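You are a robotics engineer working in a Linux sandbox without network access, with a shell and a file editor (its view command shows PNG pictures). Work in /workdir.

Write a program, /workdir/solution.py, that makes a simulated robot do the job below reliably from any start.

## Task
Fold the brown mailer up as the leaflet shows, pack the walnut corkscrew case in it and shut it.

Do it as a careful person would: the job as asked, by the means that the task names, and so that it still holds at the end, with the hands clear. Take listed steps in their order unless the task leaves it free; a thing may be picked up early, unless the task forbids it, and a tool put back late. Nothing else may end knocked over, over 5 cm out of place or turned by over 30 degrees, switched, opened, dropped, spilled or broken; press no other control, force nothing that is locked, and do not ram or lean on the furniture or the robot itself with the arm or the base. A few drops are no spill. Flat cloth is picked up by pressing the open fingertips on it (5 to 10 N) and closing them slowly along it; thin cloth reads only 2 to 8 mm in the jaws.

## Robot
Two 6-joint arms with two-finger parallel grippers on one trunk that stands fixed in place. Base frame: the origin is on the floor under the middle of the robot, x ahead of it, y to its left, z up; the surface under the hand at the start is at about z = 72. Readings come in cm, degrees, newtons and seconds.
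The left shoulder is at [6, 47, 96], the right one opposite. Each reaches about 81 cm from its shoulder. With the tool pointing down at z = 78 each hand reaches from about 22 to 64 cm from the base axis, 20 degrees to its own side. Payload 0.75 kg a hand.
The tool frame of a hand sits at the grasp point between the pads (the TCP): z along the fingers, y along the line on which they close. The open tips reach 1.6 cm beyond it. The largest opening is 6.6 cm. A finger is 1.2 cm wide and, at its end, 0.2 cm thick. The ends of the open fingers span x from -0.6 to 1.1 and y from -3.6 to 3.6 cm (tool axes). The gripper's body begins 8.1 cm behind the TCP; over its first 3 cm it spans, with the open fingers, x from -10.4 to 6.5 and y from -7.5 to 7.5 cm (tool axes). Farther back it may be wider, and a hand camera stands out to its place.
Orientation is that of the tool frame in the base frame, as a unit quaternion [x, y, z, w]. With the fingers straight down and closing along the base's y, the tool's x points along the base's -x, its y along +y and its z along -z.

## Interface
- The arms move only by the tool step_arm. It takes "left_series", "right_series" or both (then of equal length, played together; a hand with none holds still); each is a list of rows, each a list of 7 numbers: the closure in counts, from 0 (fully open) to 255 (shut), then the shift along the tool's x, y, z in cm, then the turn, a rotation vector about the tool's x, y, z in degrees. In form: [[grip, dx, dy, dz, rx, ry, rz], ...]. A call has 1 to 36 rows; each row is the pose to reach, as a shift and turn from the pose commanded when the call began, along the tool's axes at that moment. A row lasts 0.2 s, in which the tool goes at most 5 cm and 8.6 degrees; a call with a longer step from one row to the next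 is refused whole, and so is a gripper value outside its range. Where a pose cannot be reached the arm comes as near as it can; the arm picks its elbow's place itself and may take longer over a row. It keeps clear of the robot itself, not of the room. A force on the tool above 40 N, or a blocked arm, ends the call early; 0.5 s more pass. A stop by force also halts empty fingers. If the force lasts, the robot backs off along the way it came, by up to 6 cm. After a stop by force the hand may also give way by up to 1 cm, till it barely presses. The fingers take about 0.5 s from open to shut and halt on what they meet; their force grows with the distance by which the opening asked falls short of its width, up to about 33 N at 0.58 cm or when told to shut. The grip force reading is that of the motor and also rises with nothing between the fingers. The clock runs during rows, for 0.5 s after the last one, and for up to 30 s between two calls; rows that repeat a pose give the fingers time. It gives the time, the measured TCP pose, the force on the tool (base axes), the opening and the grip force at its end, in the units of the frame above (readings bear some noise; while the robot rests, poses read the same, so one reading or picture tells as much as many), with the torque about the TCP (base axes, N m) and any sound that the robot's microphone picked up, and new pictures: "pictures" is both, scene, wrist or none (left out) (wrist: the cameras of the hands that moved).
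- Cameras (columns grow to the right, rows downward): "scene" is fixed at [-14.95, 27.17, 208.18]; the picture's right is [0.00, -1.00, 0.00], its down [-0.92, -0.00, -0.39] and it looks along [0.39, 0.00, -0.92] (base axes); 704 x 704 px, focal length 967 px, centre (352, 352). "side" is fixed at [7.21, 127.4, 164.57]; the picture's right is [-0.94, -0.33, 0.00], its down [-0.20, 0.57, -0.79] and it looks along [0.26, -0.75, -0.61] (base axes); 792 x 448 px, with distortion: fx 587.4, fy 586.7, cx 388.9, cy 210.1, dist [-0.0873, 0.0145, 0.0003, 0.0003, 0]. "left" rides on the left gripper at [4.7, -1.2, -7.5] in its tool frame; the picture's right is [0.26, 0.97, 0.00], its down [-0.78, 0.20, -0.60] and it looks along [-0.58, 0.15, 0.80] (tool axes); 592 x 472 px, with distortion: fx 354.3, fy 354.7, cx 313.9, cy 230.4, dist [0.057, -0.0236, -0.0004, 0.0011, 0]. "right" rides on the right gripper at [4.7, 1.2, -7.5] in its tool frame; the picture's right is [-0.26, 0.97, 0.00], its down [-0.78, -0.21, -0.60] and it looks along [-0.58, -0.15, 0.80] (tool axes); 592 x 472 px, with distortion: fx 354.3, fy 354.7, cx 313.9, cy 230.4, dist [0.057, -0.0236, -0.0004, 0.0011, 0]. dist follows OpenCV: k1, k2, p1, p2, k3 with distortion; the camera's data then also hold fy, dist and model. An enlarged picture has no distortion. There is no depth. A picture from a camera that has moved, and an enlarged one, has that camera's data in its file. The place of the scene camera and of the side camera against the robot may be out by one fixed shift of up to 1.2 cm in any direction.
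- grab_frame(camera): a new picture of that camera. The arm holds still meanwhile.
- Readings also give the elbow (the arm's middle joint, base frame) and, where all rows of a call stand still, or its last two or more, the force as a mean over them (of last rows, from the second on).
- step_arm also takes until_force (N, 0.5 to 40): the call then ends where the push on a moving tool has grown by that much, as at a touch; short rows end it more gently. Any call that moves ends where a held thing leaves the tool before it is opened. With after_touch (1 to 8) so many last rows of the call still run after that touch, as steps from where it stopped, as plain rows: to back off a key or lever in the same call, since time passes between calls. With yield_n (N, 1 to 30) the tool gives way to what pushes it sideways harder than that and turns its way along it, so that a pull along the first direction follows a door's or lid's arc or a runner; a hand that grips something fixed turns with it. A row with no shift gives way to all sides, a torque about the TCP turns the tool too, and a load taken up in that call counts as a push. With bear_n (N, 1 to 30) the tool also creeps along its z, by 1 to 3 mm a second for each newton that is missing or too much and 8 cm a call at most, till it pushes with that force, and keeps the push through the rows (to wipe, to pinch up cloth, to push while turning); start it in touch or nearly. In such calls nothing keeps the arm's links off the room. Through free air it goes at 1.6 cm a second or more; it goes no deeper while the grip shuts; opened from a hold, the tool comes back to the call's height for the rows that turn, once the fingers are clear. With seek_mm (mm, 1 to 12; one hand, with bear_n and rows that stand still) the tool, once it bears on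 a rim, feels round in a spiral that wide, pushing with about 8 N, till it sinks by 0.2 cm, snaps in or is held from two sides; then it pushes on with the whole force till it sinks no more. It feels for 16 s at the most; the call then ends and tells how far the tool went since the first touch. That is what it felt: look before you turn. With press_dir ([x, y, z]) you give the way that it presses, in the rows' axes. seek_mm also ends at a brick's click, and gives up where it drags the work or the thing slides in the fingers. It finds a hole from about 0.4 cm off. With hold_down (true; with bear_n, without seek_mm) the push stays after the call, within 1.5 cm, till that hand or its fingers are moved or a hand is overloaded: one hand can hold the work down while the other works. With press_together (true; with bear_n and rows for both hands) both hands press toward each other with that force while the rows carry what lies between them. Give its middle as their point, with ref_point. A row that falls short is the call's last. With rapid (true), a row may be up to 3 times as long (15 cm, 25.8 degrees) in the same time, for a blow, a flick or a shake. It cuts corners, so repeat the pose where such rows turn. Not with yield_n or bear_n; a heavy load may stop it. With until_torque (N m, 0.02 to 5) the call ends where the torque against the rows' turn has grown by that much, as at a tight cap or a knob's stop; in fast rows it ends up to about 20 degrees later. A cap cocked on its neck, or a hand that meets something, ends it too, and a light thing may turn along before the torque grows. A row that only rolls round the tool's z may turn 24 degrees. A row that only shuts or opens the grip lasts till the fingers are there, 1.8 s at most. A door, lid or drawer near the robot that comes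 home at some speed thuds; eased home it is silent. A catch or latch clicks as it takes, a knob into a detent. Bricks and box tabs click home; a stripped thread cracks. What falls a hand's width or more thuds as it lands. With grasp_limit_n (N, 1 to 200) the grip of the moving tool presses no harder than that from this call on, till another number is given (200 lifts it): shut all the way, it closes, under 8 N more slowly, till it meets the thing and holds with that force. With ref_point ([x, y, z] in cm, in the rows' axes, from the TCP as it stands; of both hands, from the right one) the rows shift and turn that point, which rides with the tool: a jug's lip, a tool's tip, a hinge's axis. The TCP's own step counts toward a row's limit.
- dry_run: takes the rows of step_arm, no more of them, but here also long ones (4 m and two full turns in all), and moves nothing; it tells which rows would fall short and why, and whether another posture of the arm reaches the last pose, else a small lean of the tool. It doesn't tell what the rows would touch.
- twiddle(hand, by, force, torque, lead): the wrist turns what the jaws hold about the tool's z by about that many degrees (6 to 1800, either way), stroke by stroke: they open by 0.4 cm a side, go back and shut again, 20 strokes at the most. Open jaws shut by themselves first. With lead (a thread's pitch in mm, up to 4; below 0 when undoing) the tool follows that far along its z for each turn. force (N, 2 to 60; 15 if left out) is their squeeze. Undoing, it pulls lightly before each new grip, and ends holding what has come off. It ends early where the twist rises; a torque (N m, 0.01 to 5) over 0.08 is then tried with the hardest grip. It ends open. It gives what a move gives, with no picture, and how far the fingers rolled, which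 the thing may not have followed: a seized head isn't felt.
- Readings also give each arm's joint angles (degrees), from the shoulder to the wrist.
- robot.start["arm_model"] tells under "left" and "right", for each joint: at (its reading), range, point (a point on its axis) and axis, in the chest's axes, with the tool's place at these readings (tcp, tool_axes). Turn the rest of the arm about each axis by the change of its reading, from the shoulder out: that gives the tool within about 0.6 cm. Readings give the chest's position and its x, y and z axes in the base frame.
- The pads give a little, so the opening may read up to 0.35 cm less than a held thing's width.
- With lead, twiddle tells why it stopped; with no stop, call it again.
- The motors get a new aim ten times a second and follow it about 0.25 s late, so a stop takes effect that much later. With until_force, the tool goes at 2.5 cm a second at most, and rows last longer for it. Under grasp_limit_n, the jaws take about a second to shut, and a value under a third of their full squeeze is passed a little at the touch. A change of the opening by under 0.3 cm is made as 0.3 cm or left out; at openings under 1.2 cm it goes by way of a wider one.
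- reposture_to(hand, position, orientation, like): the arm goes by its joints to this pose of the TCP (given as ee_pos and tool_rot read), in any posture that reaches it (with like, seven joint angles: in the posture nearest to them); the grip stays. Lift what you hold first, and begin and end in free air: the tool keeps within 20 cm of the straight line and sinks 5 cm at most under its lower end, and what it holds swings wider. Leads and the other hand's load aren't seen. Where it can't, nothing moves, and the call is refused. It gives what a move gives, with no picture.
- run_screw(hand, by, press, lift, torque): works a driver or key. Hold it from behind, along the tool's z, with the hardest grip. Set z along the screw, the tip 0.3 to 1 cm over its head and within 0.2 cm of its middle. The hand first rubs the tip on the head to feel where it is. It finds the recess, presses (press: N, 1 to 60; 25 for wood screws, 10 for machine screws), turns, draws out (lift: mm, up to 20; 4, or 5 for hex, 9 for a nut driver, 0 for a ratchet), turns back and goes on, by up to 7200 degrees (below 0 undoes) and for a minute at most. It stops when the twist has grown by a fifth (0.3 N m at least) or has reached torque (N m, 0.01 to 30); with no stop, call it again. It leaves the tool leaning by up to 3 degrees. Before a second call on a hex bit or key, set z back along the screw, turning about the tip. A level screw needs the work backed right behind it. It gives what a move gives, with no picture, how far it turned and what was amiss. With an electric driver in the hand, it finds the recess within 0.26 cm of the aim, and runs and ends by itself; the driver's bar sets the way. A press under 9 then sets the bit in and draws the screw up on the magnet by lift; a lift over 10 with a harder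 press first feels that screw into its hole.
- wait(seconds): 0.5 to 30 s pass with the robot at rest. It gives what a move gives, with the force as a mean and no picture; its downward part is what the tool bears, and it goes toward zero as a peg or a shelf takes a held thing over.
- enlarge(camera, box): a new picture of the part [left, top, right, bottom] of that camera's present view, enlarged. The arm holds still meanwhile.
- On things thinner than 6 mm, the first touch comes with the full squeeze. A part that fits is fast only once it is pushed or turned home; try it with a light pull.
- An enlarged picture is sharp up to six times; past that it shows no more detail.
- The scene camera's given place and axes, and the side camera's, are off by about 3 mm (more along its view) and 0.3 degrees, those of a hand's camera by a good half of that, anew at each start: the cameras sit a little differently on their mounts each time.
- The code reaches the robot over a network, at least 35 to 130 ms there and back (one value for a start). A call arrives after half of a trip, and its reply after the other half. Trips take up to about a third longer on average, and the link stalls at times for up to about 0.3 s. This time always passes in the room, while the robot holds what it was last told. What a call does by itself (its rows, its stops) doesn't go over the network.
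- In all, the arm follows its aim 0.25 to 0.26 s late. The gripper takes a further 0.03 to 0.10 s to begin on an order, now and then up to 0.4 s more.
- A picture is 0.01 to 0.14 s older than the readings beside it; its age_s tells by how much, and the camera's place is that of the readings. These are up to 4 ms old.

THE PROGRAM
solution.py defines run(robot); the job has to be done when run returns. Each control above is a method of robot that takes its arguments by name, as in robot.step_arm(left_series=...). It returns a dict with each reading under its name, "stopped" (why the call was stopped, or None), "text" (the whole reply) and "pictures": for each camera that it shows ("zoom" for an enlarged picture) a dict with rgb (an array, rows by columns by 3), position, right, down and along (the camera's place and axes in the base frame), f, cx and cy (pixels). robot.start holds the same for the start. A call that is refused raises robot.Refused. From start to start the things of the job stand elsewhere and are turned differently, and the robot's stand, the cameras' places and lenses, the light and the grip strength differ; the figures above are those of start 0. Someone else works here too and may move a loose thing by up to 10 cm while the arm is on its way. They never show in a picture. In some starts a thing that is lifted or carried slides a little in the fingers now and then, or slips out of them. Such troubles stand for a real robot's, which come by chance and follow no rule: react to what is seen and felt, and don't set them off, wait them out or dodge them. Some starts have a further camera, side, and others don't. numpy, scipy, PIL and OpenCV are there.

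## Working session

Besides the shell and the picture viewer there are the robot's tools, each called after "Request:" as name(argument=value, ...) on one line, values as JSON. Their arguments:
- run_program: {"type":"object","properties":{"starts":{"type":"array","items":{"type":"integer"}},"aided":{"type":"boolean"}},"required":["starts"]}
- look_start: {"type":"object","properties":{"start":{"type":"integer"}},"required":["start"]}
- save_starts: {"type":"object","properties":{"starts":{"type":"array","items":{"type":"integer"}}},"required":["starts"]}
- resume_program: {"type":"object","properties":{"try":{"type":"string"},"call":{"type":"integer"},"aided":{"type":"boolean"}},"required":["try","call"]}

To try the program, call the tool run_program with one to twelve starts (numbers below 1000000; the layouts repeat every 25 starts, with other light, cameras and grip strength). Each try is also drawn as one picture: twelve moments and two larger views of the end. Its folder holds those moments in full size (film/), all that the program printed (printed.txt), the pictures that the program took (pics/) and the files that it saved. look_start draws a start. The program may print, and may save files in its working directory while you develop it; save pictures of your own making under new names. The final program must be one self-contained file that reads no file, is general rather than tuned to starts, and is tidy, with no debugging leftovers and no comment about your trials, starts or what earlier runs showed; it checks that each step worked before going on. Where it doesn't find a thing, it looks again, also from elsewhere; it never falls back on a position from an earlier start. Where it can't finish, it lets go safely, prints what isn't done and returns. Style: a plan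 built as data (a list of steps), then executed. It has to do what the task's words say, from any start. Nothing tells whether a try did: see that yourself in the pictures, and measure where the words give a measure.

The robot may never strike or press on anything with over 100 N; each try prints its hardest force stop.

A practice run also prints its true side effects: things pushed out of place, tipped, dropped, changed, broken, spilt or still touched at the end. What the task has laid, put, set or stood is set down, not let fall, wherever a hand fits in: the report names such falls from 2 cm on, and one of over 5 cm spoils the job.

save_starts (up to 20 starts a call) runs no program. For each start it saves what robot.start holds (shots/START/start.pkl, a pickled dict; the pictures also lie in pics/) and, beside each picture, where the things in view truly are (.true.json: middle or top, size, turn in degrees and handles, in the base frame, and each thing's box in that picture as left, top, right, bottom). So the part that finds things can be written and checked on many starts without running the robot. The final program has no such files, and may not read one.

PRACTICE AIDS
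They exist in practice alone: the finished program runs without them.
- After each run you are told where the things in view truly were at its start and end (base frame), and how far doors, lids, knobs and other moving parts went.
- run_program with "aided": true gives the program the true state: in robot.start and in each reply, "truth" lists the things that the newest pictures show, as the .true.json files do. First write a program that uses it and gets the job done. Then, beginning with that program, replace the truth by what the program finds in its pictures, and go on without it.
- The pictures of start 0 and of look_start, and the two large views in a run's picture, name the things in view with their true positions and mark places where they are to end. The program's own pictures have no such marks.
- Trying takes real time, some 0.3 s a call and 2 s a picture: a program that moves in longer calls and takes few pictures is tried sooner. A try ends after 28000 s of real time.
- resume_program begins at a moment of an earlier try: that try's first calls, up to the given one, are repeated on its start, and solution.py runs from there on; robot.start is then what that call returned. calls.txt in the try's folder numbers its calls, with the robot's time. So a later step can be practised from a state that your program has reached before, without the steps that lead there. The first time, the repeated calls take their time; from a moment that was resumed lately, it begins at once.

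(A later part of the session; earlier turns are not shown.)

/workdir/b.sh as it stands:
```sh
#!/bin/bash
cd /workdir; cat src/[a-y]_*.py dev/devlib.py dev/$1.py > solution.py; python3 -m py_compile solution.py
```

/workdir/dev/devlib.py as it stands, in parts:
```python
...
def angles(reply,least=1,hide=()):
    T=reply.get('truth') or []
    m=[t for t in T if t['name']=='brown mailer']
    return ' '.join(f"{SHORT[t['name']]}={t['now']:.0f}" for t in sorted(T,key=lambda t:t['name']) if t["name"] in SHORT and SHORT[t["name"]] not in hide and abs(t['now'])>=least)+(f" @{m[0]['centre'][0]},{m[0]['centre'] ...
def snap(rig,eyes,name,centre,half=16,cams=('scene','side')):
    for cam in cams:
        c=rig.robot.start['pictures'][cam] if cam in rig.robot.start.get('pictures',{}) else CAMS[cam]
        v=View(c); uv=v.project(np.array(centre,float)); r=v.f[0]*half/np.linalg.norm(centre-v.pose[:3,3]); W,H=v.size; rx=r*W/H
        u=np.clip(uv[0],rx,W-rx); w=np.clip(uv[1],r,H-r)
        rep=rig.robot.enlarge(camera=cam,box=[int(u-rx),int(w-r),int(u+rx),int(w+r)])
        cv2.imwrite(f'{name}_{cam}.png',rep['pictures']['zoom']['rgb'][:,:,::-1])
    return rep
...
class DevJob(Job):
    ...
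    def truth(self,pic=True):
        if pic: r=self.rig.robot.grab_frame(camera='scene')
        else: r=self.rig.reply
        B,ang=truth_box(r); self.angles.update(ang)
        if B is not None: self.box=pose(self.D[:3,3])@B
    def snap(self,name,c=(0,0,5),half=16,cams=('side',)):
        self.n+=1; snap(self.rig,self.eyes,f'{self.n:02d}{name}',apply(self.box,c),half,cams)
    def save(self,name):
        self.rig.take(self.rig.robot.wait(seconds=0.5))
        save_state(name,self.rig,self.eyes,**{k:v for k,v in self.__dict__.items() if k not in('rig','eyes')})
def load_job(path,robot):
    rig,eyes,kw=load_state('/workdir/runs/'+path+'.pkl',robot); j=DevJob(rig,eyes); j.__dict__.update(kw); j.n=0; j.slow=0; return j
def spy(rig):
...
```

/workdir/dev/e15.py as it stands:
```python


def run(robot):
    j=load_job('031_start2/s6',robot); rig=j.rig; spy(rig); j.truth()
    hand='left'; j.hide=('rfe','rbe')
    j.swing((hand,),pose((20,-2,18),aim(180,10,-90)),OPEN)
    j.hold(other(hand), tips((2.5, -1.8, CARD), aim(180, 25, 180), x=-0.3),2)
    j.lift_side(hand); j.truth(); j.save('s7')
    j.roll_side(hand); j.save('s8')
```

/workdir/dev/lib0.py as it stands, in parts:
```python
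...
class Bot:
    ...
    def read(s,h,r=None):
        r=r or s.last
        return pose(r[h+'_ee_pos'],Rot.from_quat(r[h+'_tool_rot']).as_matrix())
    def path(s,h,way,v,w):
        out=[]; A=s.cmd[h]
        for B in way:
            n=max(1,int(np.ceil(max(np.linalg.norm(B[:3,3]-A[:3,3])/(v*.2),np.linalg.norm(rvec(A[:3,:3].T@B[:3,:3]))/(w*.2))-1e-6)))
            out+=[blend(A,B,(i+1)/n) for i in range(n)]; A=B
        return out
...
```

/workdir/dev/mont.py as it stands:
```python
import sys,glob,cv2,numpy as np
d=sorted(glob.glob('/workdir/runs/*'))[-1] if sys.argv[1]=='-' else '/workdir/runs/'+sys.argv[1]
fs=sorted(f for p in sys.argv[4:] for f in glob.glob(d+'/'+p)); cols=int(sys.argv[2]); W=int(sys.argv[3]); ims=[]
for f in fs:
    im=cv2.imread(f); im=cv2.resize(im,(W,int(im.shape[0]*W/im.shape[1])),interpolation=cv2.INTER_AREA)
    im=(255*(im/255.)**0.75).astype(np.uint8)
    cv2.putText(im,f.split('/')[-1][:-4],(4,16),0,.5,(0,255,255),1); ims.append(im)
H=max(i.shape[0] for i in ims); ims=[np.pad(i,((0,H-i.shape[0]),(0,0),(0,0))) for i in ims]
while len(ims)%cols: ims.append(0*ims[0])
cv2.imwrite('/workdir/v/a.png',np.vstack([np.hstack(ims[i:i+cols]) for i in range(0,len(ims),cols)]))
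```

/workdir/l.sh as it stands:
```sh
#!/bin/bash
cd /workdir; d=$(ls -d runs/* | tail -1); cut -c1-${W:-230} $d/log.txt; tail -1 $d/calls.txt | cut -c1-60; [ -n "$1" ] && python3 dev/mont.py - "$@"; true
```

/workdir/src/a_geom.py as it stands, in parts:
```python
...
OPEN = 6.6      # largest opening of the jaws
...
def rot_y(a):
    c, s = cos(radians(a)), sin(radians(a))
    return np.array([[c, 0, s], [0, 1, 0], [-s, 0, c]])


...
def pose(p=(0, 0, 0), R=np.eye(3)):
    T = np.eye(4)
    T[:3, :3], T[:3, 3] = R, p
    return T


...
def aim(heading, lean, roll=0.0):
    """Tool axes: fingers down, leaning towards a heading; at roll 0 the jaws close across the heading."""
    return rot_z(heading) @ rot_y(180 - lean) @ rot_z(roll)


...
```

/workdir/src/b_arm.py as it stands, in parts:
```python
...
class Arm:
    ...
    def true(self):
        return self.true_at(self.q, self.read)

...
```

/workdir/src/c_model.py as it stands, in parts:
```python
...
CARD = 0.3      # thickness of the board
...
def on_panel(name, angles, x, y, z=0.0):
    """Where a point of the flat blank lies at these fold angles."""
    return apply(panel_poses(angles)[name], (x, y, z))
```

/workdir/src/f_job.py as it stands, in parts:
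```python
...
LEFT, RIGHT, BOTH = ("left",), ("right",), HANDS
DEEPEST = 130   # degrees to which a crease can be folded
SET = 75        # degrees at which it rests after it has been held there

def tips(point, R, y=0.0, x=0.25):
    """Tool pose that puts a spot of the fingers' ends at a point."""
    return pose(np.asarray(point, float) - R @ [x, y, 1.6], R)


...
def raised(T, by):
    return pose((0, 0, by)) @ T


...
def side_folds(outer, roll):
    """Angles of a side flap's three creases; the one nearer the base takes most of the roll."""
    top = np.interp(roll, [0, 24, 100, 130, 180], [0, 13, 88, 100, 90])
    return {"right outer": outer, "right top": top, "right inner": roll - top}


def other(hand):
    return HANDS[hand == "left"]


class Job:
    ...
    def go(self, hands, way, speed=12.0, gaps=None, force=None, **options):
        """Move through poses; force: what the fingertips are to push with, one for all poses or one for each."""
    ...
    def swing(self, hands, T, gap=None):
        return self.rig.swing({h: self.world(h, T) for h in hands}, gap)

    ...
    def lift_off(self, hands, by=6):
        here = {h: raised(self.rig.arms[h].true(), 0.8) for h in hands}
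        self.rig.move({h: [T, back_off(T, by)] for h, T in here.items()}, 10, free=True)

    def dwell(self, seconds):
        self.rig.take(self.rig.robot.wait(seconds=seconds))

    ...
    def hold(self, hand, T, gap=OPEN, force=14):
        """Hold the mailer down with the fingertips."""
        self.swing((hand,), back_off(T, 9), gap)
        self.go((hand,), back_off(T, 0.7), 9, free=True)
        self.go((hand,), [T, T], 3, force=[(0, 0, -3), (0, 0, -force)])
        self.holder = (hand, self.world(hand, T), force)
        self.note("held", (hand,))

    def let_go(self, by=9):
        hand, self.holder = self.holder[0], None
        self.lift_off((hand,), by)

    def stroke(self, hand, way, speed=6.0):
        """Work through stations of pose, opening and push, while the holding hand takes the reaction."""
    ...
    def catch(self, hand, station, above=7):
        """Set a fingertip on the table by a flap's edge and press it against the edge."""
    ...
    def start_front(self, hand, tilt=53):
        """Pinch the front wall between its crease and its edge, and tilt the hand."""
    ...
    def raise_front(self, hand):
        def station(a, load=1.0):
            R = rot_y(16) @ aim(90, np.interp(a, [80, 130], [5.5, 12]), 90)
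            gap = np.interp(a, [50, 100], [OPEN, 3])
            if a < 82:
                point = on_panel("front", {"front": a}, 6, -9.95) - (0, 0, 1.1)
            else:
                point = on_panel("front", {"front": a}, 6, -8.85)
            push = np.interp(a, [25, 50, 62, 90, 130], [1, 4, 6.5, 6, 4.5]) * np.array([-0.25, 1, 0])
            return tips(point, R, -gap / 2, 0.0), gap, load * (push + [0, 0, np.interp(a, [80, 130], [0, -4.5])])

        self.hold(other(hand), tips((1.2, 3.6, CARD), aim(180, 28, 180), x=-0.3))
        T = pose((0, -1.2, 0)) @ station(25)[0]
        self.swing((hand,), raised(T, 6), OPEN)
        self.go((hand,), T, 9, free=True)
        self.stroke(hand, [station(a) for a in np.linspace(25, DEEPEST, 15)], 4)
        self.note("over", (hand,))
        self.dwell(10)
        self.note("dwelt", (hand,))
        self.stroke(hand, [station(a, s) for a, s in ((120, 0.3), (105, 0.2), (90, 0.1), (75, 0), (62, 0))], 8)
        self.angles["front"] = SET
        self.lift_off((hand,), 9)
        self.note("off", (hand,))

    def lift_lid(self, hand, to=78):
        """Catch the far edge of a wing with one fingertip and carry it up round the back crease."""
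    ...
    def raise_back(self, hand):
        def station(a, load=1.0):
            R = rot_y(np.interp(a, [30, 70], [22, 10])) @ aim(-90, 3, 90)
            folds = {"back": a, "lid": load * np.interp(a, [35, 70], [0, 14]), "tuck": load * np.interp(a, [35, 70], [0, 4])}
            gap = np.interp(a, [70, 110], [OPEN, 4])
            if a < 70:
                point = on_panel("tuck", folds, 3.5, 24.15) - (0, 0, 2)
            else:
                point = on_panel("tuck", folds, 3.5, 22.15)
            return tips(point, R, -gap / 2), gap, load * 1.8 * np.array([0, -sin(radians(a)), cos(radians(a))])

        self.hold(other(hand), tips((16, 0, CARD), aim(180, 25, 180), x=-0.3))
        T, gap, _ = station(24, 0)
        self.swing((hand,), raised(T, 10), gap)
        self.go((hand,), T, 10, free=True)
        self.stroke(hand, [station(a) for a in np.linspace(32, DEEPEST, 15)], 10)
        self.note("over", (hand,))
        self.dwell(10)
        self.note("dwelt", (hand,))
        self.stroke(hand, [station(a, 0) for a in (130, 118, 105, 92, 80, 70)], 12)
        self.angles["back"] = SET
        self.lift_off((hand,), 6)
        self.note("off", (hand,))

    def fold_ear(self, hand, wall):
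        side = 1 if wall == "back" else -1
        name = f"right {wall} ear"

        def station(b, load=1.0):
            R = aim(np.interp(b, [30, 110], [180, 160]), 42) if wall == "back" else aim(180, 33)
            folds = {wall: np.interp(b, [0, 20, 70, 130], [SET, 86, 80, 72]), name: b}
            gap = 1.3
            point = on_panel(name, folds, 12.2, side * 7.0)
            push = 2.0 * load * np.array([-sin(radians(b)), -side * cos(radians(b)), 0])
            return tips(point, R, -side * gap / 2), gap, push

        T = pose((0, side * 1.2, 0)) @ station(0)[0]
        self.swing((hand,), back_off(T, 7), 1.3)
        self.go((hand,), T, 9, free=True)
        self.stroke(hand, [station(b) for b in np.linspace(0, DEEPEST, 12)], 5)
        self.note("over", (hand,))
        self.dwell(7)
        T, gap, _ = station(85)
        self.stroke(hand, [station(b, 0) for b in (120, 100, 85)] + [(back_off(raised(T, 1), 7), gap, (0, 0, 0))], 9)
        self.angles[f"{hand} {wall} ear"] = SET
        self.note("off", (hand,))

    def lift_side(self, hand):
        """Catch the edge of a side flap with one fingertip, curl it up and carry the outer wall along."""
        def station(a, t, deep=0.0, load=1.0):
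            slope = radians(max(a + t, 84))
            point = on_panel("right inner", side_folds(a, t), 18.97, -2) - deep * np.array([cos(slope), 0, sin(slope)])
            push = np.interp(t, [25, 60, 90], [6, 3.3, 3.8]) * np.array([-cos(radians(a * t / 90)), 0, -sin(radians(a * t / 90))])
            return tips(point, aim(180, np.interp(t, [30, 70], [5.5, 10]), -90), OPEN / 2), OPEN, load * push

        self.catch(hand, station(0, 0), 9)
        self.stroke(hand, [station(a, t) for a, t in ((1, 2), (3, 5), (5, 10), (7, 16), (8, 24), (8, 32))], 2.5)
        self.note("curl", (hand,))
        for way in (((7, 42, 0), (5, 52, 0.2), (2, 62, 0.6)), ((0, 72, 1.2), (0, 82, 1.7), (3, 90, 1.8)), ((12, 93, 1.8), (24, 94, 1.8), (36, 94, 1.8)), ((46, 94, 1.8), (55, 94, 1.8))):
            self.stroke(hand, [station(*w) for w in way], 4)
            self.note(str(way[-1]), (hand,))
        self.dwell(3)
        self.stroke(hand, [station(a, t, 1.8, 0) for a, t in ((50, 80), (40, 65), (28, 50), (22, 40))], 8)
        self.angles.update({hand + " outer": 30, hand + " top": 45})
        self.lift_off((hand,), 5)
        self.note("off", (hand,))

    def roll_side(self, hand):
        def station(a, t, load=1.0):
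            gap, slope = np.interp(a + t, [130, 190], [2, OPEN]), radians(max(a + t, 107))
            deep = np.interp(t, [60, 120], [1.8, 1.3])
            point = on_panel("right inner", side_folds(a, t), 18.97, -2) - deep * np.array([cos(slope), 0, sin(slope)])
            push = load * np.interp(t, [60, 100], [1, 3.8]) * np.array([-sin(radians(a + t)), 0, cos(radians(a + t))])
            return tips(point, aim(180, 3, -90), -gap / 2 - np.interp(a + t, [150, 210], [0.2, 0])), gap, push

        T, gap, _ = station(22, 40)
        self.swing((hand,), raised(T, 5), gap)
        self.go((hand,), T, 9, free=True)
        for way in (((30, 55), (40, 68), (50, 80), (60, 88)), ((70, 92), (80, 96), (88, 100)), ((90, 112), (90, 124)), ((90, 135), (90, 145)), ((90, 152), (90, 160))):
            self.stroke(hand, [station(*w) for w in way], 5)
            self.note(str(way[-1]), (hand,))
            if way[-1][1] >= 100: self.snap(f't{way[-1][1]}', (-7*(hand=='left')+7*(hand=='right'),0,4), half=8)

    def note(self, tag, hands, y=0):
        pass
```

```bash
cd /workdir && python3 - <<'EOF'
s=open('src/f_job.py').read()
old=s[s.index('    def lift_side'):s.index('    def roll_side')]
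s=s.replace(old,'''    def lift_side(self, hand):
        """Catch the edge of a side flap with one fingertip and curl it up."""
        def station(a, t, load=1.0):
            point = on_panel("right inner", side_folds(a, t), 18.97, -2)
            return tips(point, aim(180, 5.5, -90), OPEN / 2), OPEN, load * np.interp(t, [25, 60], [5.5, 3]) * np.array([-1, 0, 0])

        self.catch(hand, station(0, 0), 9)
        self.stroke(hand, [station(a, t) for a, t in ((1, 2), (3, 5), (5, 10), (7, 16), (8, 24), (8, 32))], 2.5)
        self.note("curl", (hand,))
        self.stroke(hand, [station(a, t) for a, t in ((7, 42), (5, 52), (3, 62), (0, 70))], 4)
        self.note("up", (hand,))
        self.dwell(2)
        self.stroke(hand, [station(0, t, -0.5) for t in (60, 45, 30)], 8)
        self.angles.update({hand + " top": 30})
        self.lift_off((hand,), 3)
        self.note("off", (hand,))

''')
old=s[s.index('        T, gap, _ = station(22, 40)'):s.index('            self.stroke(hand, [station(*w) for w in way], 5)')]
s=s.replace(old,'''        T, gap, _ = station(0, 25)
        T = pose((1.2, 0, 0)) @ T
        self.swing((hand,), raised(T, 5), gap)
        self.go((hand,), T, 9, free=True)
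        for way in (((0, 30), (0, 45), (2, 60), (4, 75)), ((10, 88), (22, 93), (35, 95)), ((48, 95), (60, 95)), ((70, 95), (80, 97), (88, 100)), ((90, 112), (90, 124)), ((90, 135), (90, 145)), ((90, 152), (90, 160))):
''')
s=s.replace("gap, slope = np.interp(a + t, [130, 190], [2, OPEN])","gap, slope = np.interp(a + t, [130, 190], [1, OPEN])")
s=s.replace("push = load * np.interp(t, [60, 100], [1, 3.8])","push = load * np.interp(t, [40, 80], [0.5, 3.5])")
s=s.replace("return tips(point, aim(180, 3, -90), -gap","return tips(point, aim(180, np.interp(a + t, [120, 180], [10, 3]), -90), -gap")
open('src/f_job.py','w').write(s)
EOF
./b.sh e15 && python3 dev/fake.py | cut -c1-170
```

```text
held    r[ 53 46 90 34 31 110] low=3.5 card=2.3(right wing) fing=1.7(front)
caught  l[ 49  30 117  6  29 -138] low=3.5 plat=3.3 card=4.4 fing=2.3(left front ear) Hcard=1.5(front)
curl    l[ 50  25 115  4  37 -135] low=3.6 plat=3.3 card=4.4 fing=2.2(left front ear) Hcard=1.5(front)
up      l[ 52  26 110  3  41 -133] low=3.5 plat=3.6 card=5.2 fing=1.0(left front ear) Hcard=1.5(front)
off     l[ 48  21 116  3  42 -136] low=3.4 plat=3.7 card=4.7 fing=1.2(left front ear) Hcard=1.5(front)
(4, 75) l[ 47  23 121  11  30 -145] low=3.4 plat=2.8 q5=21.3 card=5.7 fing=1.6(left inner) Hcard=1.5(front)
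(35, 95) l[ 51  25 110  6  39 -135] low=3.5 plat=3.4 card=5.3 fing=2.2(left front ear) Hcard=1.5(front)
(60, 95) l[ 53  28 105  3  44 -131] low=3.5 plat=3.9 HH=5.3 card=5.4 fing=1.3(left top) Hcard=1.5(front)
(88, 100) l[ 54  33 100  0  48 -127] hh=4.4 low=3.5 plat=4.3 HH=2.8 card=4.9 fing=1.2(left outer) Hcard=1.5(front)
(90, 124) l[ 54  35 100  0  46 -127] hh=4.1 low=3.4 plat=4.6 HH=2.3 card=4.4 fing=2.8 Hcard=1.5(front)
(90, 145) l[ 53  35 102  0  44 -128] hh=4.6 low=3.4 plat=4.5 HH=2.4 card=4.1 fing=1.9(left top) Hcard=1.5(front)
(90, 160) l[ 53  35 104  0  42 -129] hh=5.3 low=3.4 plat=4.5 HH=2.9 card=4.0 fing=1.1(left top) Hcard=1.5(front)
```

Request:
resume_program(try="031_start2", call=152, aided=true)

```text
start 2: the program ran to its end; ended at 360 s after 30 calls; force stops 0; side effects: mailer is still touched; mailer left inner is still touched; picture: runs/035_start2/film.png
truly, at the start (base frame, cm): brown mailer middle [29.2, 1.5, 72.1], turned -78.0 degrees; walnut corkscrew case middle [58.2, -10.7, 73.4], turned 57.0 degrees; brown mailer inside top [29.6, 1.6, 72.3], turned -78.0 degrees; brown mailer right inner wall middle [32.7, -14.8, 72.1], turned to 0.0 degrees (shut 90.0, open 0.0); brown mailer right wall top middle [32.1, -12.2, 72.1], turned to 0.0 degrees (shut 90.0, open 0.0); brown mailer left lid wing middle [42.0, 13.9, 72.1], turned to 0.0 degrees (shut 90.0, open 0.0); brown mailer left back ear middle [34.2, 13.5, 72.1], turned to 0.0 degrees (shut 90.0, open 0.0); brown mailer right outer wall middle [31.6, -9.5, 72.1], turned to -0.0 degrees (shut 90.0, open 0.0); brown mailer right back ear middle [38.7, -7.4, 72.1], turned to 0.0 degrees (shut 90.0, open 0.0); brown mailer lid middle [43.8, 4.6, 72.1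], turned to -0.0 degrees (shut 90.0, open 0.0); brown mailer back wall middle [36.6, 3.1, 72.1], turned to -0.0 degrees (shut 90.0, open 0.0); brown mailer tuck flap middle [50.7, 6.1, 72.1], turned to 0.0 degrees (shut 90.0, open 0.0); brown mailer left outer wall middle [26.9, 12.5, 72.1], turned to -0.0 degrees (shut 90.0, open 0.0); brown mailer right front ear middle [24.2, -10.5, 72.1], turned to -0.0 degrees (shut 90.0, open 0.0); brown mailer right lid wing middle [45.9, -4.5, 72.1], turned to 0.0 degrees (shut 90.0, open 0.0); brown mailer left wall top middle [26.3, 15.2, 72.1], turned to -0.0 degrees (shut 90.0, open 0.0)
truly, at the end (base frame, cm): brown mailer middle [34.3, 2.5, 72.1], turned -83.0 degrees; walnut corkscrew case middle [58.2, -10.7, 73.4], turned 57.0 degrees; brown mailer inside top [34.7, 2.6, 72.3], turned -83.0 degrees; brown mailer left front ear middle [29.6, 10.7, 75.0], turned to 86.0 degrees (shut 90.0, open 0.0); brown mailer left outer wall middle [33.0, 13.7, 72.1], turned to 0.0 degrees (shut 90.0, open 0.0); brown mailer left wall top middle [32.7, 16.3, 72.4], turned to 40.1 degrees (shut 90.0, open 0.0); brown mailer left inner wall middle [32.5, 18.3, 74.1], turned to 0.1 degrees (shut 90.0, open 0.0); brown mailer front wall middle [28.5, 1.8, 74.4], turned to 72.2 degrees (shut 90.0, open 0.0); brown mailer right front ear middle [31.7, -6.6, 75.0], turned to 83.5 degrees (shut 90.0, open 0.0); brown mailer left back ear middle [37.2, 11.9, 75.0], turned to 76.0 degrees (shut 90.0, open 0.0); brown mailer right back ear middle [39.2, -5.8, 75.0], turned to 80.6 degrees (shut 90.0, open 0.0); brown mailer back wall middle [40.3, 3.2, 74.4], turned to 69.8 degrees (shut 90.0, open 0.0); brown mailer right outer wall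 middle [35.7, -8.7, 72.2], turned to 0.2 degrees (shut 90.0, open 0.0); brown mailer right wall top middle [36.0, -11.4, 72.2], turned to -0.4 degrees (shut 90.0, open 0.0); brown mailer left lid wing middle [41.6, 12.9, 81.5], turned to 1.1 degrees (shut 90.0, open 0.0); brown mailer lid middle [42.7, 3.5, 81.4], turned to 0.9 degrees (shut 90.0, open 0.0)
truly, parts that move: brown mailer right inner wall turns from 90 (shut) to 0 (open) degrees: 0 at the start, 0 to 0.4 on the way, 0.3 at the end; brown mailer right wall top turns from 90 (shut) to 0 (open) degrees: 0 at the start, -0.4 to 0 on the way, -0.4 at the end; brown mailer left lid wing turns from 90 (shut) to 0 (open) degrees: 0 at the start, 0 to 1.1 on the way, 1.1 at the end; brown mailer left back ear turns from 90 (shut) to 0 (open) degrees: 0 at the start, 0 to 76.1 on the way, 76 at the end; brown mailer right outer wall turns from 90 (shut) to 0 (open) degrees: -0 at the start, -0 to 0.2 on the way, 0.2 at the end; brown mailer right back ear turns from 90 (shut) to 0 (open) degrees: 0 at the start, 0 to 80.7 on the way, 80.6 at the end; brown mailer lid turns from 90 (shut) to 0 (open) degrees: -0 at the start, -0 to 1 on the way, 0.9 at the end; brown mailer back wall turns from 90 (shut) to 0 (open) degrees: -0 at the start, -0 to 69.8 on the way, 69.8 at the end
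```

```bash
cd /workdir; ./l.sh 2 500 '0*_side.png'
```

```text
328s held R miss(0.2 0.0 -0.1) g2.0 F16 B=70 F=72 lbe=76 lfe=86 @34.3,2.7 -83 t0  
334s caught L miss(0.3 0.2 0.1) g6.6 F8 H(0.2 0.0 -0.1) F13 B=70 F=72 lbe=76 lfe=86 @34.4,2.6 -83 t0  
337s curl L miss(0.4 0.2 0.1) g6.6 F9 H(0.2 0.1 -0.1) F12 B=70 F=72 lbe=76 lfe=86 li=14 lo=9 lt=18 @34.4,2.6 -83 t0  
339s up L miss(0.3 0.2 0.3) g6.6 F13 H(0.2 0.1 -0.1) F13 B=70 F=72 lbe=76 lfe=86 li=14 lo=8 lt=48 @34.4,2.6 -83 t0  
344s off H(0.2 0.0 -0.2) F18 B=70 F=72 lbe=76 lfe=86 lt=24 @34.4,2.6 -83 t0  
saved s7 t 345.5
350s (4, 75) L miss(0.6 0.1 0.5) g1.0 F7 H(0.2 0.0 -0.1) F13 B=70 F=72 lbe=76 lfe=86 li=13 lt=65 @34.4,2.5 -83 t0  
352s (35, 95) L miss(0.4 -0.1 0.0) g1.0 F10 H(0.2 0.0 -0.1) F13 B=70 F=72 lbe=76 lfe=86 lt=47 @34.4,2.6 -83 t0  
353s (60, 95) L miss(0.1 -0.1 -0.2) g3.3 F10 H(0.2 0.0 -0.1) F11 B=70 F=72 lbe=76 lfe=86 lt=46 @34.4,2.6 -83 t0  
355s (88, 100) L miss(-0.3 0.1 -0.2) g6.4 F12 H(0.2 0.0 -0.1) F14 B=70 F=72 lbe=76 lfe=86 lt=46 @34.4,2.6 -83 t0  
356s (90, 124) L miss(-0.8 0.2 -0.4) g6.4 F5 H(0.2 0.0 -0.2) F16 B=70 F=72 lbe=76 lfe=86 lt=46 @34.4,2.6 -83 t0  
358s (90, 145) L miss(-0.9 0.2 -0.4) g6.4 F5 H(0.2 0.0 -0.2) F19 B=70 F=72 lbe=76 lfe=86 lt=46 @34.3,2.5 -83 t0  
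359s (90, 160) L miss(-0.9 0.1 -0.3) g6.4 F14 H(0.3 -0.0 -0.2) F21 B=70 F=72 lbe=76 lfe=86 lt=40 @34.3,2.5 -83 t0  
saved s8 t 360.2
182 360.2 s wait
```

```bash
cd /workdir && python3 - <<'EOF'
s=open('src/f_job.py').read()
old=s[s.index('    def roll_side'):s.index('    def note(self, tag')]
s=s.replace(old,'''    def raise_side(self, hand):
        """Push in under the curled flap and carry it up and over the ears."""
        def station(a, t, load=1.0):
            point = on_panel("right inner", side_folds(a, t), 16.7, -2)
            slope = radians(a + t + np.interp(a, [5, 15, 60], [0, -25, 0]))
            push = load * np.interp(t, [60, 85], [1.5, 5]) * np.array([-sin(slope), 0, cos(slope)])
            return tips(point, aim(180, np.interp(a + t, [65, 150], [38, 20])), x=-0.3), 1.3, push

        R = aim(180, 38)
        way = [(tips((x, -2, z), R, x=-0.3), 1.3, (-f, 0, 0)) for x, z, f in ((20.3, 1.2, 0), (17.9, 1.2, 0), (17, 1.6, 1), (16, 2.2, 1))]
        self.swing((hand,), raised(way[0][0], 6), 1.3)
        self.go((hand,), way[0][0], 9, free=True)
        self.stroke(hand, way[1:], 5)
        self.note("under", (hand,))
        for way in (((0, 65), (2, 78)), ((10, 88), (22, 92), (35, 94)), ((48, 94), (60, 94)), ((70, 95), (80, 97), (88, 100)), ((90, 110), (90, 120))):
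            self.stroke(hand, [station(*w) for w in way], 4)
            self.note(str(way[-1]), (hand,))
        self.snap('over', (-7*(hand=='left')+7*(hand=='right'),0,4), half=8)
        self.dwell(3)
        self.stroke(hand, [station(a, t, 0) for a, t in ((85, 100), (70, 85), (55, 70), (40, 55))], 8)
        self.angles.update({hand + " outer": 50, hand + " top": 60})
        self.lift_off((hand,), 6)
        self.note("off", (hand,))

    def roll_side(self, hand):
        def station(a, t, load=1.0):
            gap = np.interp(a + t, [130, 190], [3, OPEN])
            point = on_panel("right inner", side_folds(a, t), 17.5, -2)
            push = load * np.interp(t, [70, 120], [0.5, 3.8]) * np.array([-sin(radians(a + t)), 0, cos(radians(a + t))])
            return tips(point, aim(180, np.interp(a + t, [120, 180], [10, 3]), -90), -gap / 2 - np.interp(a + t, [150, 210], [0.2, 0])), gap, push

        T, gap, _ = station(35, 55)
        self.swing((hand,), raised(T, 5), gap)
        self.go((hand,), T, 9, free=True)
        for way in (((48, 65), (60, 75), (72, 85), (82, 95)), ((88, 106), (90, 120)), ((90, 132), (90, 142)), ((90, 152), (90, 160))):
            self.stroke(hand, [station(*w) for w in way], 5)
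            self.note(str(way[-1]), (hand,))
            if way[-1][1] >= 120: self.snap(f't{way[-1][1]}', (-7*(hand=='left')+7*(hand=='right'),0,4), half=8)

''')
s=s.replace("((7, 42), (5, 52), (3, 62), (0, 70))], 4)","((7, 42), (6, 52), (5, 62), (4, 74))], 4)").replace('''        self.dwell(2)
        self.stroke(hand, [station(0, t, -0.5)''','''        self.dwell(3)
        self.stroke(hand, [station(0, t, -0.5)''')
open('src/f_job.py','w').write(s)
s=open('dev/e15.py').read()
s=s.replace("j.roll_side(hand)","j.raise_side(hand); j.roll_side(hand)")
open('dev/e15.py','w').write(s)
EOF
./b.sh e15 && python3 dev/fake.py | cut -c1-170
```

```text
held    r[ 53 46 90 34 31 110] low=3.5 card=2.3(right wing) fing=1.7(front)
caught  l[ 49  30 117  6  29 -138] low=3.5 plat=3.3 card=4.4 fing=2.3(left front ear) Hcard=1.5(front)
curl    l[ 50  25 115  4  37 -135] low=3.6 plat=3.3 card=4.4 fing=2.2(left front ear) Hcard=1.5(front)
up      l[ 52  26 109  3  42 -132] low=3.5 plat=3.6 card=5.2 fing=1.3(left front ear) Hcard=1.5(front)
off     l[ 48  21 116  3  42 -136] low=3.4 plat=3.7 card=4.7 fing=1.2(left front ear) Hcard=1.5(front)
under   l[ 34  28 135 106  32 -160] low=3.4 plat=3.3 fing=2.6 Hcard=1.5(front)
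(2, 78) l[ 38  25 132  96  27 -145] low=3.5 fing=2.2(left top) Hcard=1.5(front)
(35, 94) l[ 46 23 121 42 23 -84] low=3.6 q5=22.1 card=5.1 fing=1.5(left top) Hcard=1.5(front)
(60, 94) l[ 50 25 114 23 29 -62] low=3.5 q5=24.6 card=4.7 fing=1.0(left front ear) Hcard=1.5(front)
(88, 100) l[ 51 30 109 21 30 -58] hh=5.7 low=3.4 HH=4.2 card=3.9 fing=0.5(left front ear) Hcard=1.5(front)
(90, 120) l[ 51 31 109 22 28 -60] hh=5.0 low=3.4 HH=3.3 card=3.6 fing=0.2(left top) Hcard=1.5(front)
off     l[ 37  7 132 51 30 -98] hh=5.8 low=3.4 q5=23.4 dq=17.9 HH=4.4 card=4.0 fing=0.9(left top) Hcard=1.5(front)
(82, 95) l[ 54  31 100  0  48 -128] hh=5.0 low=3.5 plat=3.6 HH=3.4 card=5.2 fing=1.9(left outer) Hcard=1.5(front)
(90, 120) l[ 54  34 100  0  46 -127] hh=4.3 low=3.4 plat=4.5 HH=2.5 card=4.5 fing=2.8 Hcard=1.5(front)
(90, 142) l[ 53  35 102  0  44 -128] hh=4.7 low=3.4 plat=4.5 HH=2.6 card=4.2 fing=2.0(left top) Hcard=1.5(front)
(90, 160) l[ 53  34 104  0  43 -129] hh=5.5 low=3.4 plat=4.5 HH=3.0 card=4.1 fing=1.1(left top) Hcard=1.5(front)
```

Request:
resume_program(try="031_start2", call=152, aided=true)

```text
start 2: the program crashed; ended at 379 s after 34 calls; force stops 1, the hardest at 48 N; side effects: mailer is still touched; mailer left inner is still touched; picture: runs/036_start2/film.png
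truly, at the start (base frame, cm): brown mailer middle [29.2, 1.5, 72.1], turned -78.0 degrees; walnut corkscrew case middle [58.2, -10.7, 73.4], turned 57.0 degrees; brown mailer inside top [29.6, 1.6, 72.3], turned -78.0 degrees; brown mailer right inner wall middle [32.7, -14.8, 72.1], turned to 0.0 degrees (shut 90.0, open 0.0); brown mailer right wall top middle [32.1, -12.2, 72.1], turned to 0.0 degrees (shut 90.0, open 0.0); brown mailer left lid wing middle [42.0, 13.9, 72.1], turned to 0.0 degrees (shut 90.0, open 0.0); brown mailer left back ear middle [34.2, 13.5, 72.1], turned to 0.0 degrees (shut 90.0, open 0.0); brown mailer right outer wall middle [31.6, -9.5, 72.1], turned to -0.0 degrees (shut 90.0, open 0.0); brown mailer right back ear middle [38.7, -7.4, 72.1], turned to 0.0 degrees (shut 90.0, open 0.0); brown mailer lid middle [43.8, 4.6, 72.1], turned to -0.0 degrees (shut 90.0, open 0.0); brown mailer back wall middle [36.6, 3.1, 72.1], turned to -0.0 degrees (shut 90.0, open 0.0); brown mailer tuck flap middle [50.7, 6.1, 72.1], turned to 0.0 degrees (shut 90.0, open 0.0); brown mailer left outer wall middle [26.9, 12.5, 72.1], turned to -0.0 degrees (shut 90.0, open 0.0); brown mailer right front ear middle [24.2, -10.5, 72.1], turned to -0.0 degrees (shut 90.0, open 0.0); brown mailer right lid wing middle [45.9, -4.5, 72.1], turned to 0.0 degrees (shut 90.0, open 0.0); brown mailer left wall top middle [26.3, 15.2, 72.1], turned to -0.0 degrees (shut 90.0, open 0.0)
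truly, at the end (base frame, cm): brown mailer middle [35.0, 1.4, 72.1], turned -83.0 degrees; walnut corkscrew case middle [58.2, -10.7, 73.4], turned 57.0 degrees; brown mailer inside top [35.4, 1.4, 72.3], turned -83.0 degrees; brown mailer left wall top middle [34.1, 8.7, 76.9], turned to 56.1 degrees (shut 90.0, open 0.0); brown mailer left front ear middle [29.7, 8.0, 75.0], turned to 124.5 degrees (shut 90.0, open 0.0); brown mailer front wall middle [28.9, 0.6, 74.3], turned to 63.9 degrees (shut 90.0, open 0.0); brown mailer left outer wall middle [34.0, 9.6, 74.5], turned to 103.1 degrees (shut 90.0, open 0.0); brown mailer left inner wall middle [34.4, 6.1, 76.6], turned to 31.8 degrees (shut 90.0, open 0.0); brown mailer right front ear middle [31.9, -7.8, 75.1], turned to 83.2 degrees (shut 90.0, open 0.0); brown mailer left back ear middle [38.6, 9.1, 75.0], turned to 123.9 degrees (shut 90.0, open 0.0); brown mailer back wall middle [41.2, 2.1, 74.3], turned to 63.6 degrees (shut 90.0, open 0.0); brown mailer right back ear middle [40.2, -6.9, 75.1], turned to 80.3 degrees (shut 90.0, open 0.0); brown mailer right outer wall middle [36.3, -9.8, 72.2], turned to 0.3 degrees (shut 90.0, open 0.0); brown mailer right wall top middle [36.7, -12.5, 72.2], turned to -0.4 degrees (shut 90.0, open 0.0); brown mailer left lid wing middle [43.3, 11.8, 81.1], turned to 1.1 degrees (shut 90.0, open 0.0); brown mailer lid middle [44.4, 2.5, 81.0], turned to 0.7 degrees (shut 90.0, open 0.0)
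truly, parts that move: brown mailer right inner wall turns from 90 (shut) to 0 (open) degrees: 0 at the start, 0 to 0.4 on the way, 0.3 at the end; brown mailer right wall top turns from 90 (shut) to 0 (open) degrees: 0 at the start, -0.4 to 0 on the way, -0.4 at the end; brown mailer left lid wing turns from 90 (shut) to 0 (open) degrees: 0 at the start, 0 to 1.1 on the way, 1.1 at the end; brown mailer left back ear turns from 90 (shut) to 0 (open) degrees: 0 at the start, 0 to 149.4 on the way, 123.9 at the end; brown mailer right outer wall turns from 90 (shut) to 0 (open) degrees: -0 at the start, -0 to 0.4 on the way, 0.3 at the end; brown mailer right back ear turns from 90 (shut) to 0 (open) degrees: 0 at the start, 0 to 80.7 on the way, 80.3 at the end; brown mailer lid turns from 90 (shut) to 0 (open) degrees: -0 at the start, -0 to 1 on the way, 0.7 at the end; brown mailer back wall turns from 90 (shut) to 0 (open) degrees: -0 at the start, -0 to 70.3 on the way, 63.6 at the end
Traceback (most recent call last):
  File "solution.py", line 975, in run
    j.raise_side(hand); j.roll_side(hand); j.save('s8')
                        ~~~~~~~~~~~^^^^^^
  File "solution.py", line 873, in roll_side
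    self.stroke(hand, [station(*w) for w in way], 5)
    ~~~~~~~~~~~^^^^^^^^^^^^^^^^^^^^^^^^^^^^^^^^^^^^^
  File "solution.py", line 695, in stroke
    raise Failed(self.rig.reply["stopped"])
<run_path>.Failed: stopped in row 2 (left hand): the force on the tool passed its limit at 48 N (the readings are from after the stop); the commanded pose is now the measured one
```

```bash
cd /workdir; ./l.sh 2 500 '0*_side.png'
```

```text
328s held R miss(0.2 -0.0 -0.1) g2.0 F18 B=70 F=72 lbe=76 lfe=86 @34.4,2.7 -83 t0  
334s caught L miss(0.2 0.3 0.1) g6.6 F12 H(0.1 -0.0 -0.1) F13 B=70 F=72 lbe=76 lfe=86 @34.4,2.7 -83 t0  
337s curl L miss(0.4 0.3 0.2) g6.6 F9 H(0.1 -0.0 -0.1) F14 B=70 F=72 lbe=76 lfe=86 li=14 lo=8 lt=21 @34.4,2.7 -83 t0  
339s up L miss(0.7 0.1 0.3) g6.6 F11 H(0.1 -0.0 -0.1) F13 B=70 F=72 lbe=76 lfe=86 lt=11 @34.4,2.7 -83 t0  
345s off H(0.2 -0.0 -0.1) F17 B=70 F=72 lbe=76 lfe=86 lt=11 @34.3,2.6 -83 t0  
saved s7 t 346.6
354s under L miss(-1.8 0.7 -0.7) g1.3 F21 H(0.5 0.2 -0.1) F18 B=70 F=72 lbe=76 lfe=86 li=3 lt=17 @34.6,2.3 -83 t0  
355s (2, 78) L miss(0.2 0.7 0.6) g1.3 F7 H(0.6 0.5 -0.1) F15 B=70 F=72 lbe=76 lfe=86 li=18 lt=47 @35.1,1.4 -84 t0  
357s (35, 94) L miss(0.2 -0.3 -0.0) g1.3 F10 H(0.4 0.4 -0.1) F10 B=70 F=72 lbe=76 lfe=86 li=10 lo=42 lt=48 @35.0,1.4 -83 t0  
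358s (60, 94) L miss(-0.4 -0.4 -0.5) g1.3 F11 H(0.4 0.4 -0.1) F11 B=70 F=72 lbe=81 lfe=86 li=5 lo=70 lt=32 @35.0,1.4 -83 t0  
360s (88, 100) L miss(-0.1 0.1 0.5) g1.3 F18 H(0.5 0.4 -0.1) F13 B=70 F=71 lbe=121 lfe=124 li=5 lo=99 lt=57 @35.0,1.4 -83 t0  
361s (90, 120) L miss(0.6 0.1 1.3) g1.3 F28 H(0.5 0.4 -0.1) F15 B=68 F=69 lbe=149 lfe=150 li=5 lo=106 lt=53 @35.0,1.4 -83 t0  
369s off H(0.5 0.3 -0.1) F15 B=62 F=63 lbe=81 lfe=87 li=5 lo=59 lt=28 @35.0,1.4 -83 t0  
376s (82, 95) L miss(0.2 0.1 0.3) g5.8 F11 H(0.5 0.3 -0.1) F16 B=62 F=63 lbe=110 lfe=111 li=11 lo=97 lt=53 @35.0,1.4 -83 t0  
378s (90, 120) L miss(0.5 0.2 1.5) g6.5 F27 H(0.5 0.4 -0.1) F13 B=64 F=64 lbe=125 lfe=125 li=34 lo=104 lt=56 @35.0,1.4 -83 t0  
   TXT stopped in row 2 (left hand): the force on the tool passed its limit at 48 N (the readings are from after the stop); the commanded pose is now the measured one
379s stop L miss(1.3 0.3 2.5) g6.6 F6 H(0.6 0.3 -0.1) F4 B=64 F=64 lbe=124 lfe=124 li=32 lo=103 lt=56 @35.0,1.4 -83 t0 stopped in row 2 (left hand): the force on the tool passed its limit at 48 N (the readings 
186 378.9 s step_arm
```

View /workdir/v/a.png

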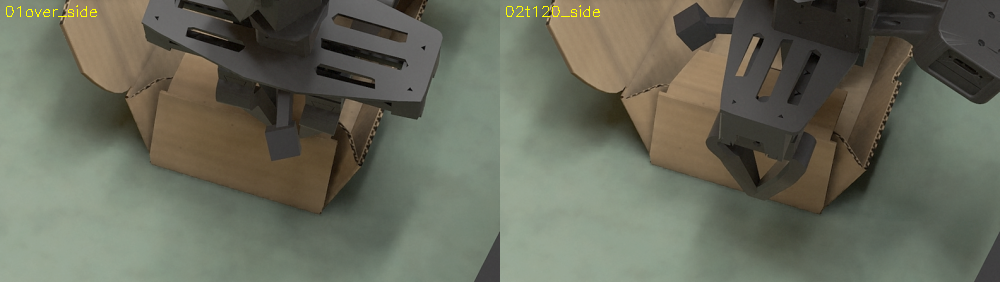

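```bash
cd /workdir && grep -nE "=(1[3-5][0-9])" runs/0[0-2]*/log.txt | cut -c1-190 | head -40; python3 - <<'EOF'
import json
t=json.load(open('/workdir/start0/pics/000_scene.true.json')) if __import__('os').path.exists('/workdir/start0/pics/000_scene.true.json') else json.load(open(__import__('glob').glob('/workdir/shots/0/pics/*scene*.true.json')[0]))
t=t if isinstance(t,list) else t.get('things',t)
for x in t[:4]: print(x)
EOF
```

```text
runs/026_start2/log.txt:14:235s to150 L tip(-0.39 -2.52 4.70) miss(0.11 -0.02 0.38) rot(-0.3 -0.0 0.2) g2.5/2.50 J0 F11 B=29 F=15 lfe=1 li=11 lo=131 lt=41 @[34.8, 3.6, 72.1] -86.0 t0  
runs/026_start2/log.txt:17:246s to172 L tip(0.57 -2.49 2.01) miss(0.31 0.01 0.67) rot(-0.2 -0.4 0.6) g2.48/2.50 J0 F11 B=25 F=15 lfe=1 li=8 lo=133 lt=72 @[34.8, 3.6, 72.1] -86.0 t0  
runs/026_start2/log.txt:20:257s to172 L tip(0.64 -2.52 1.98) miss(0.38 -0.02 0.64) rot(-0.1 -0.4 0.1) g2.48/2.50 J0 F12 B=23 F=15 lfe=1 li=7 lo=133 lt=71 @[34.8, 3.6, 72.1] -86.0 t0  
runs/026_start2/log.txt:21:270s held L tip(0.77 -2.51 1.85) miss(0.50 -0.01 0.51) rot(0.0 -0.5 0.2) g2.49/2.50 J0 F7 B=21 F=15 lfe=1 li=6 lo=134 lt=71 @[34.8, 3.6, 72.1] -86.0 t0  
{'name': 'brown mailer', 'centre': [32.6, 7.8, 72.1], 'size': [17.6, 10.3, 0.3], 'yaw': -92.0, 'tilt': 0, 'foot_top_z': [72.0, 72.3], 'box': [420, 376, 542, 447]}
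{'name': 'walnut corkscrew case', 'centre': [53.3, -6.8, 73.4], 'size': [12.5, 4.8, 2.8], 'yaw': 40.0, 'tilt': 0, 'foot_top_z': [72.0, 74.8], 'box': [530, 244, 610, 323]}
{'name': 'brown mailer inside', 'top': [33.0, 7.8, 72.3], 'size': [13.2, 7.6], 'yaw': -92.0}
{'name': 'brown mailer right back ear', 'centre': [39.7, -3.1, 72.1], 'handles': [[39.2, -4.8, 72.1]], 'moves': 'turns', 'axis': [-1.0, 0.04, 0.0], 'pivot': [40.0, -0.9, 72.1], 'now': 0.0, 'shut_open': [90.0, 0.0], 'box': [536, 352, 568, 380]}
```

```bash
cd /workdir && python3 - <<'EOF'
s=open('src/f_job.py').read()
s=s.replace("DEEPEST = 130 ","DEEPEST = 152 ").replace("SET = 75 ","SET = 87 ")
# front
s=s.replace('''push = np.interp(a, [25, 50, 62, 90, 130], [1, 4, 6.5, 6, 4.5]) * np.array([-0.25, 1, 0])
            return tips(point, R, -gap / 2, 0.0), gap, load * (push + [0, 0, np.interp(a, [80, 130], [0, -4.5])])''','''push = np.interp(a, [25, 50, 62, 90, 130, 150], [1, 4, 6.5, 6, 4.5, 3]) * np.array([-0.25, 1, 0])
            return tips(point, R, -gap / 2, 0.0), gap, load * (push + [0, 0, np.interp(a, [80, 130, 150], [0, -4.5, -6])])''')
s=s.replace("np.linspace(25, DEEPEST, 15)], 4)","np.linspace(25, DEEPEST, 18)], 4)")
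s=s.replace("((120, 0.3), (105, 0.2), (90, 0.1), (75, 0), (62, 0))], 8)","((140, 0.3), (122, 0.2), (105, 0.1), (88, 0), (72, 0))], 8)")
# back
s=s.replace("R = rot_y(np.interp(a, [30, 70], [22, 10])) @ aim(-90, 3, 90)","R = rot_y(np.interp(a, [30, 70], [22, 10])) @ aim(-90, np.interp(a, [100, 150], [3, 18]), 90)")
s=s.replace('''"lid": load * np.interp(a, [35, 70], [0, 14]), "tuck": load * np.interp(a, [35, 70], [0, 4])}''','''"lid": load * np.interp(a, [35, 70], [0, 9]), "tuck": load * np.interp(a, [35, 70], [0, 2])}''')
s=s.replace("np.linspace(32, DEEPEST, 15)], 10)","np.linspace(32, DEEPEST - 3, 18)], 10)")
s=s.replace("for a in (130, 118, 105, 92, 80, 70)], 12)","for a in (150, 135, 120, 105, 92, 80)], 12)")
# ears
s=s.replace("np.interp(b, [0, 20, 70, 130], [SET, 86, 80, 72])","np.interp(b, [0, 20], [SET, 90])")
s=s.replace("push = 2.0 * load * np.array([-sin(radians(b)), -side * cos(radians(b)), 0])","push = 2.0 * load * np.array([-sin(radians(b)), -side * cos(radians(b)), np.interp(b, [60, 120], [0, -0.5])])")
s=s.replace("[station(b) for b in np.linspace(0, DEEPEST, 12)]","[station(b) for b in np.linspace(0, 124, 12)]")
s=s.replace("for b in (120, 100, 85)] + [(back_off","for b in (115, 95, 80)] + [(back_off").replace("T, gap, _ = station(85)","T, gap, _ = station(80)")
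s=s.replace('self.angles[f"{hand} {wall} ear"] = SET','self.angles[f"{hand} {wall} ear"] = 75')
open('src/f_job.py','w').write(s)
EOF
cat > dev/e12.py <<'EOF'


def run(robot):
    j=load_job('023_start2/s2',robot); rig=j.rig; spy(rig); j.truth()
    j.start_front('left'); j.truth()
    j.raise_front('left'); j.swing(LEFT,pose((12,14,12),aim(-110,0,90))); j.let_go(); j.truth(); j.save('s3')
    j.lift_lid('left'); j.let_go(); j.truth(); j.save('s4')
    j.raise_back('left'); j.swing(LEFT,pose((20,0,24),aim(180,20,0))); j.let_go(); j.truth(); j.save('s5')
    for hand in ('left','right'):
        j.swing((hand,),pose((20,-1,18),aim(180,30,0)),OPEN)
        j.hold(other(hand), tips((2.7, -0.8, CARD), aim(90, 14, 180), x=-0.3))
        for wall in ('back','front'):
            j.fold_ear(hand,wall)
        j.swing((hand,),pose((22,-1,18),aim(180,30,0)),OPEN)
        j.let_go(12); j.truth()
    j.save('s6')
EOF
./b.sh e12 && python3 dev/fake.py | cut -c1-170
```

```text
pinched l[ 62 39 100 -5 44 151] plat=3.7
FAILED the left hand cannot reach [30.7  8.5 73.4]Traceback (most recent call last):
  File "/workdir/solution.py", line 721, in start_front
    self.go(hands, [pinned(a, gap) for a in np.linspace(-2.5, tilt, 7)[1:]], 6, force=press)
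    ~~~~~~~^^^^^^^^^^^^^^^^^^^^^^^^^^^^^^^^^^^^^^^^^^^^^^^^^^^^^^^^^^^^^^^^^^^^^^^^^^^^^^^^^
  File "/workdir/solution.py", line 628, in go
    ways = {h: [self.rig.arms[h].loaded(self.world(h, T), self.box[:3, :3] @ (F * [SIDE[h], 1, 1]))
                ~~~~~~~~~~~~~~~~~~~~~~~^^^^^^^^^^^^^^^^^^^^^^^^^^^^^^^^^^^^^^^^^^^^^^^^^^^^^^^^^^^^
  File "/workdir/solution.py", line 149, in loaded
    q = self.reach(T)
  File "/workdir/solution.py", line 185, in reach
    raise Failed(f"the {self.hand} hand cannot reach {np.round(T[:3, 3], 1)}")
solution.Failed: the left hand cannot reach [30.7  8.5 73.4]
```

```bash
cd /workdir && sed -i 's/tilt=53/tilt=50/' src/f_job.py && ./b.sh e12 && python3 dev/fake.py | cut -c1-170
```

```text
pinched l[ 62 39 100 -5 44 151] plat=3.7
tilted  l[ 43 67 58 29 95 120] low=-0.2 plat=5.0
eased   l[ 48 53 76 20 74 123] low=0.7
opened  l[ 50 49 81 22 74 124] low=4.4
off     l[ 56 34 90 12 67 134]
held    r[ 51 55 74 32 37 115] hh=2.4(free) low=2.4 fing=5.1
over    l[ 52 32 111 -6 20 144] hh=3.1 low=2.1 plat=3.2 q5=18.7 HH=1.8 fing=1.3(left front ear) Hcard=0.1(front)
off     l[ 54 12 116  5 38 135] hh=3.7 low=2.3 q5=20.1 HH=2.2 fing=1.4(left front ear) Hcard=0.2(front)
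held    r[ 64  56  68 -16  51 -107] hh=4.3 low=3.2 plat=3.4 card=2.0(front) fing=2.2(front)
caught  l[ 39 62 50  6 74 -40] hh=3.7 low=5.0 plat=4.5 Hcard=2.5(front)
up      l[ 46 31 85  4 70 -46] hh=2.9 low=5.0 plat=5.0 HH=2.6 card=3.0 fing=0.1(left wing) Hcard=1.5(lid)
off     l[ 37 48 49  3 89 -38] hh=3.5 low=4.9 plat=4.4 HH=3.3 card=3.5 fing=0.1(left wing) Hcard=2.5(front)
held    r[ 41 37 109 48 26 86] low=3.8 plat=3.0 card=2.5 fing=1.2(front)
over    l[ 58 29 101 24 56 -54] low=3.9 plat=3.8 card=2.4(tuck) fing=0.1(lid) Hcard=1.6(right wing)
off     l[ 45 28 67  7 82 -51] low=3.8 plat=5.8 card=5.9 fing=2.0(lid) Hcard=1.6(right wing)
held    r[ 64  55  69 -12  52 -110] low=4.6 plat=3.6 card=0.1(tuck) fing=1.7(right wing)
over    l[ 44  34 122 132  24 -160] hh=2.6 low=3.7 plat=3.4 q5=23.8 HH=2.2 card=0.5(tuck) fing=0.0(left back ear) Hcard=1.3(lid)
off     l[ 32  18 134  98  29 -142] hh=3.2 low=3.8 plat=4.1 q5=24.3 HH=2.6 card=0.8(tuck) fing=1.7(left front ear) Hcard=1.3(lid)
over    l[ 44  33 117  74  25 -121] hh=1.1 low=5.3 plat=3.4 HH=1.1 card=0.1(left wing) fing=0.0(left front ear) Hcard=1.6(front)
off     l[ 34  17 126  58  32 -112] hh=1.9 low=5.4 plat=4.1 HH=1.5 card=0.1(left wing) fing=0.1(left back ear) Hcard=1.6(front)
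held    l[ 60  44  91 -19  44 -110] plat=3.2 card=1.7(tuck) fing=0.6(front)
over    r[ 50  40 106 113  15 -129] hh=2.5 low=3.7 plat=3.3 q5=15.4 HH=2.2 card=0.5(tuck) fing=0.0(right back ear) Hcard=1.0(left front ear)
off     r[ 41  24 119  90  24 -120] hh=3.2 low=3.8 plat=3.7 q5=15.8 HH=2.6 card=0.7(tuck) fing=1.7(right front ear) Hcard=1.0(left front ear)
over    r[ 50 40 99 60 26 -93] hh=1.1 low=5.3 plat=3.2 q5=22.2 HH=1.1 card=0.1(right wing) fing=0.0(right front ear) Hcard=0.9(left front ear)
off     r[ 42 25 110 53 32 -92] hh=1.9 low=5.4 plat=3.7 HH=1.5 card=0.1(right wing) fing=0.1(right back ear) Hcard=0.9(left front ear)
```

```bash
cd /workdir && sed -i 's/tips((1.2, 3.6, CARD), aim(180, 28, 180)/tips((1.2, 4.5, CARD), aim(180, 28, 180)/' src/f_job.py && python3 - <<'EOF'
s=open('dev/e12.py').read()
open('dev/e12b.py','w').write(s[:s.index("    for hand in ('left','right')")])
EOF
./b.sh e12b && python3 dev/fake.py | cut -c1-170 | sed -n 6,8p
```

```text
held    r[ 50 56 72 31 38 115] hh=2.5 low=2.4 fing=5.9
over    l[ 52 32 111 -6 20 144] hh=3.3 low=2.1 plat=3.2 q5=18.7 HH=2.0 fing=1.3(left front ear) Hcard=0.8(front)
off     l[ 54 12 116  5 38 135] hh=3.8 low=2.3 q5=20.1 HH=2.5 fing=1.4(left front ear) Hcard=1.0(front)
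```

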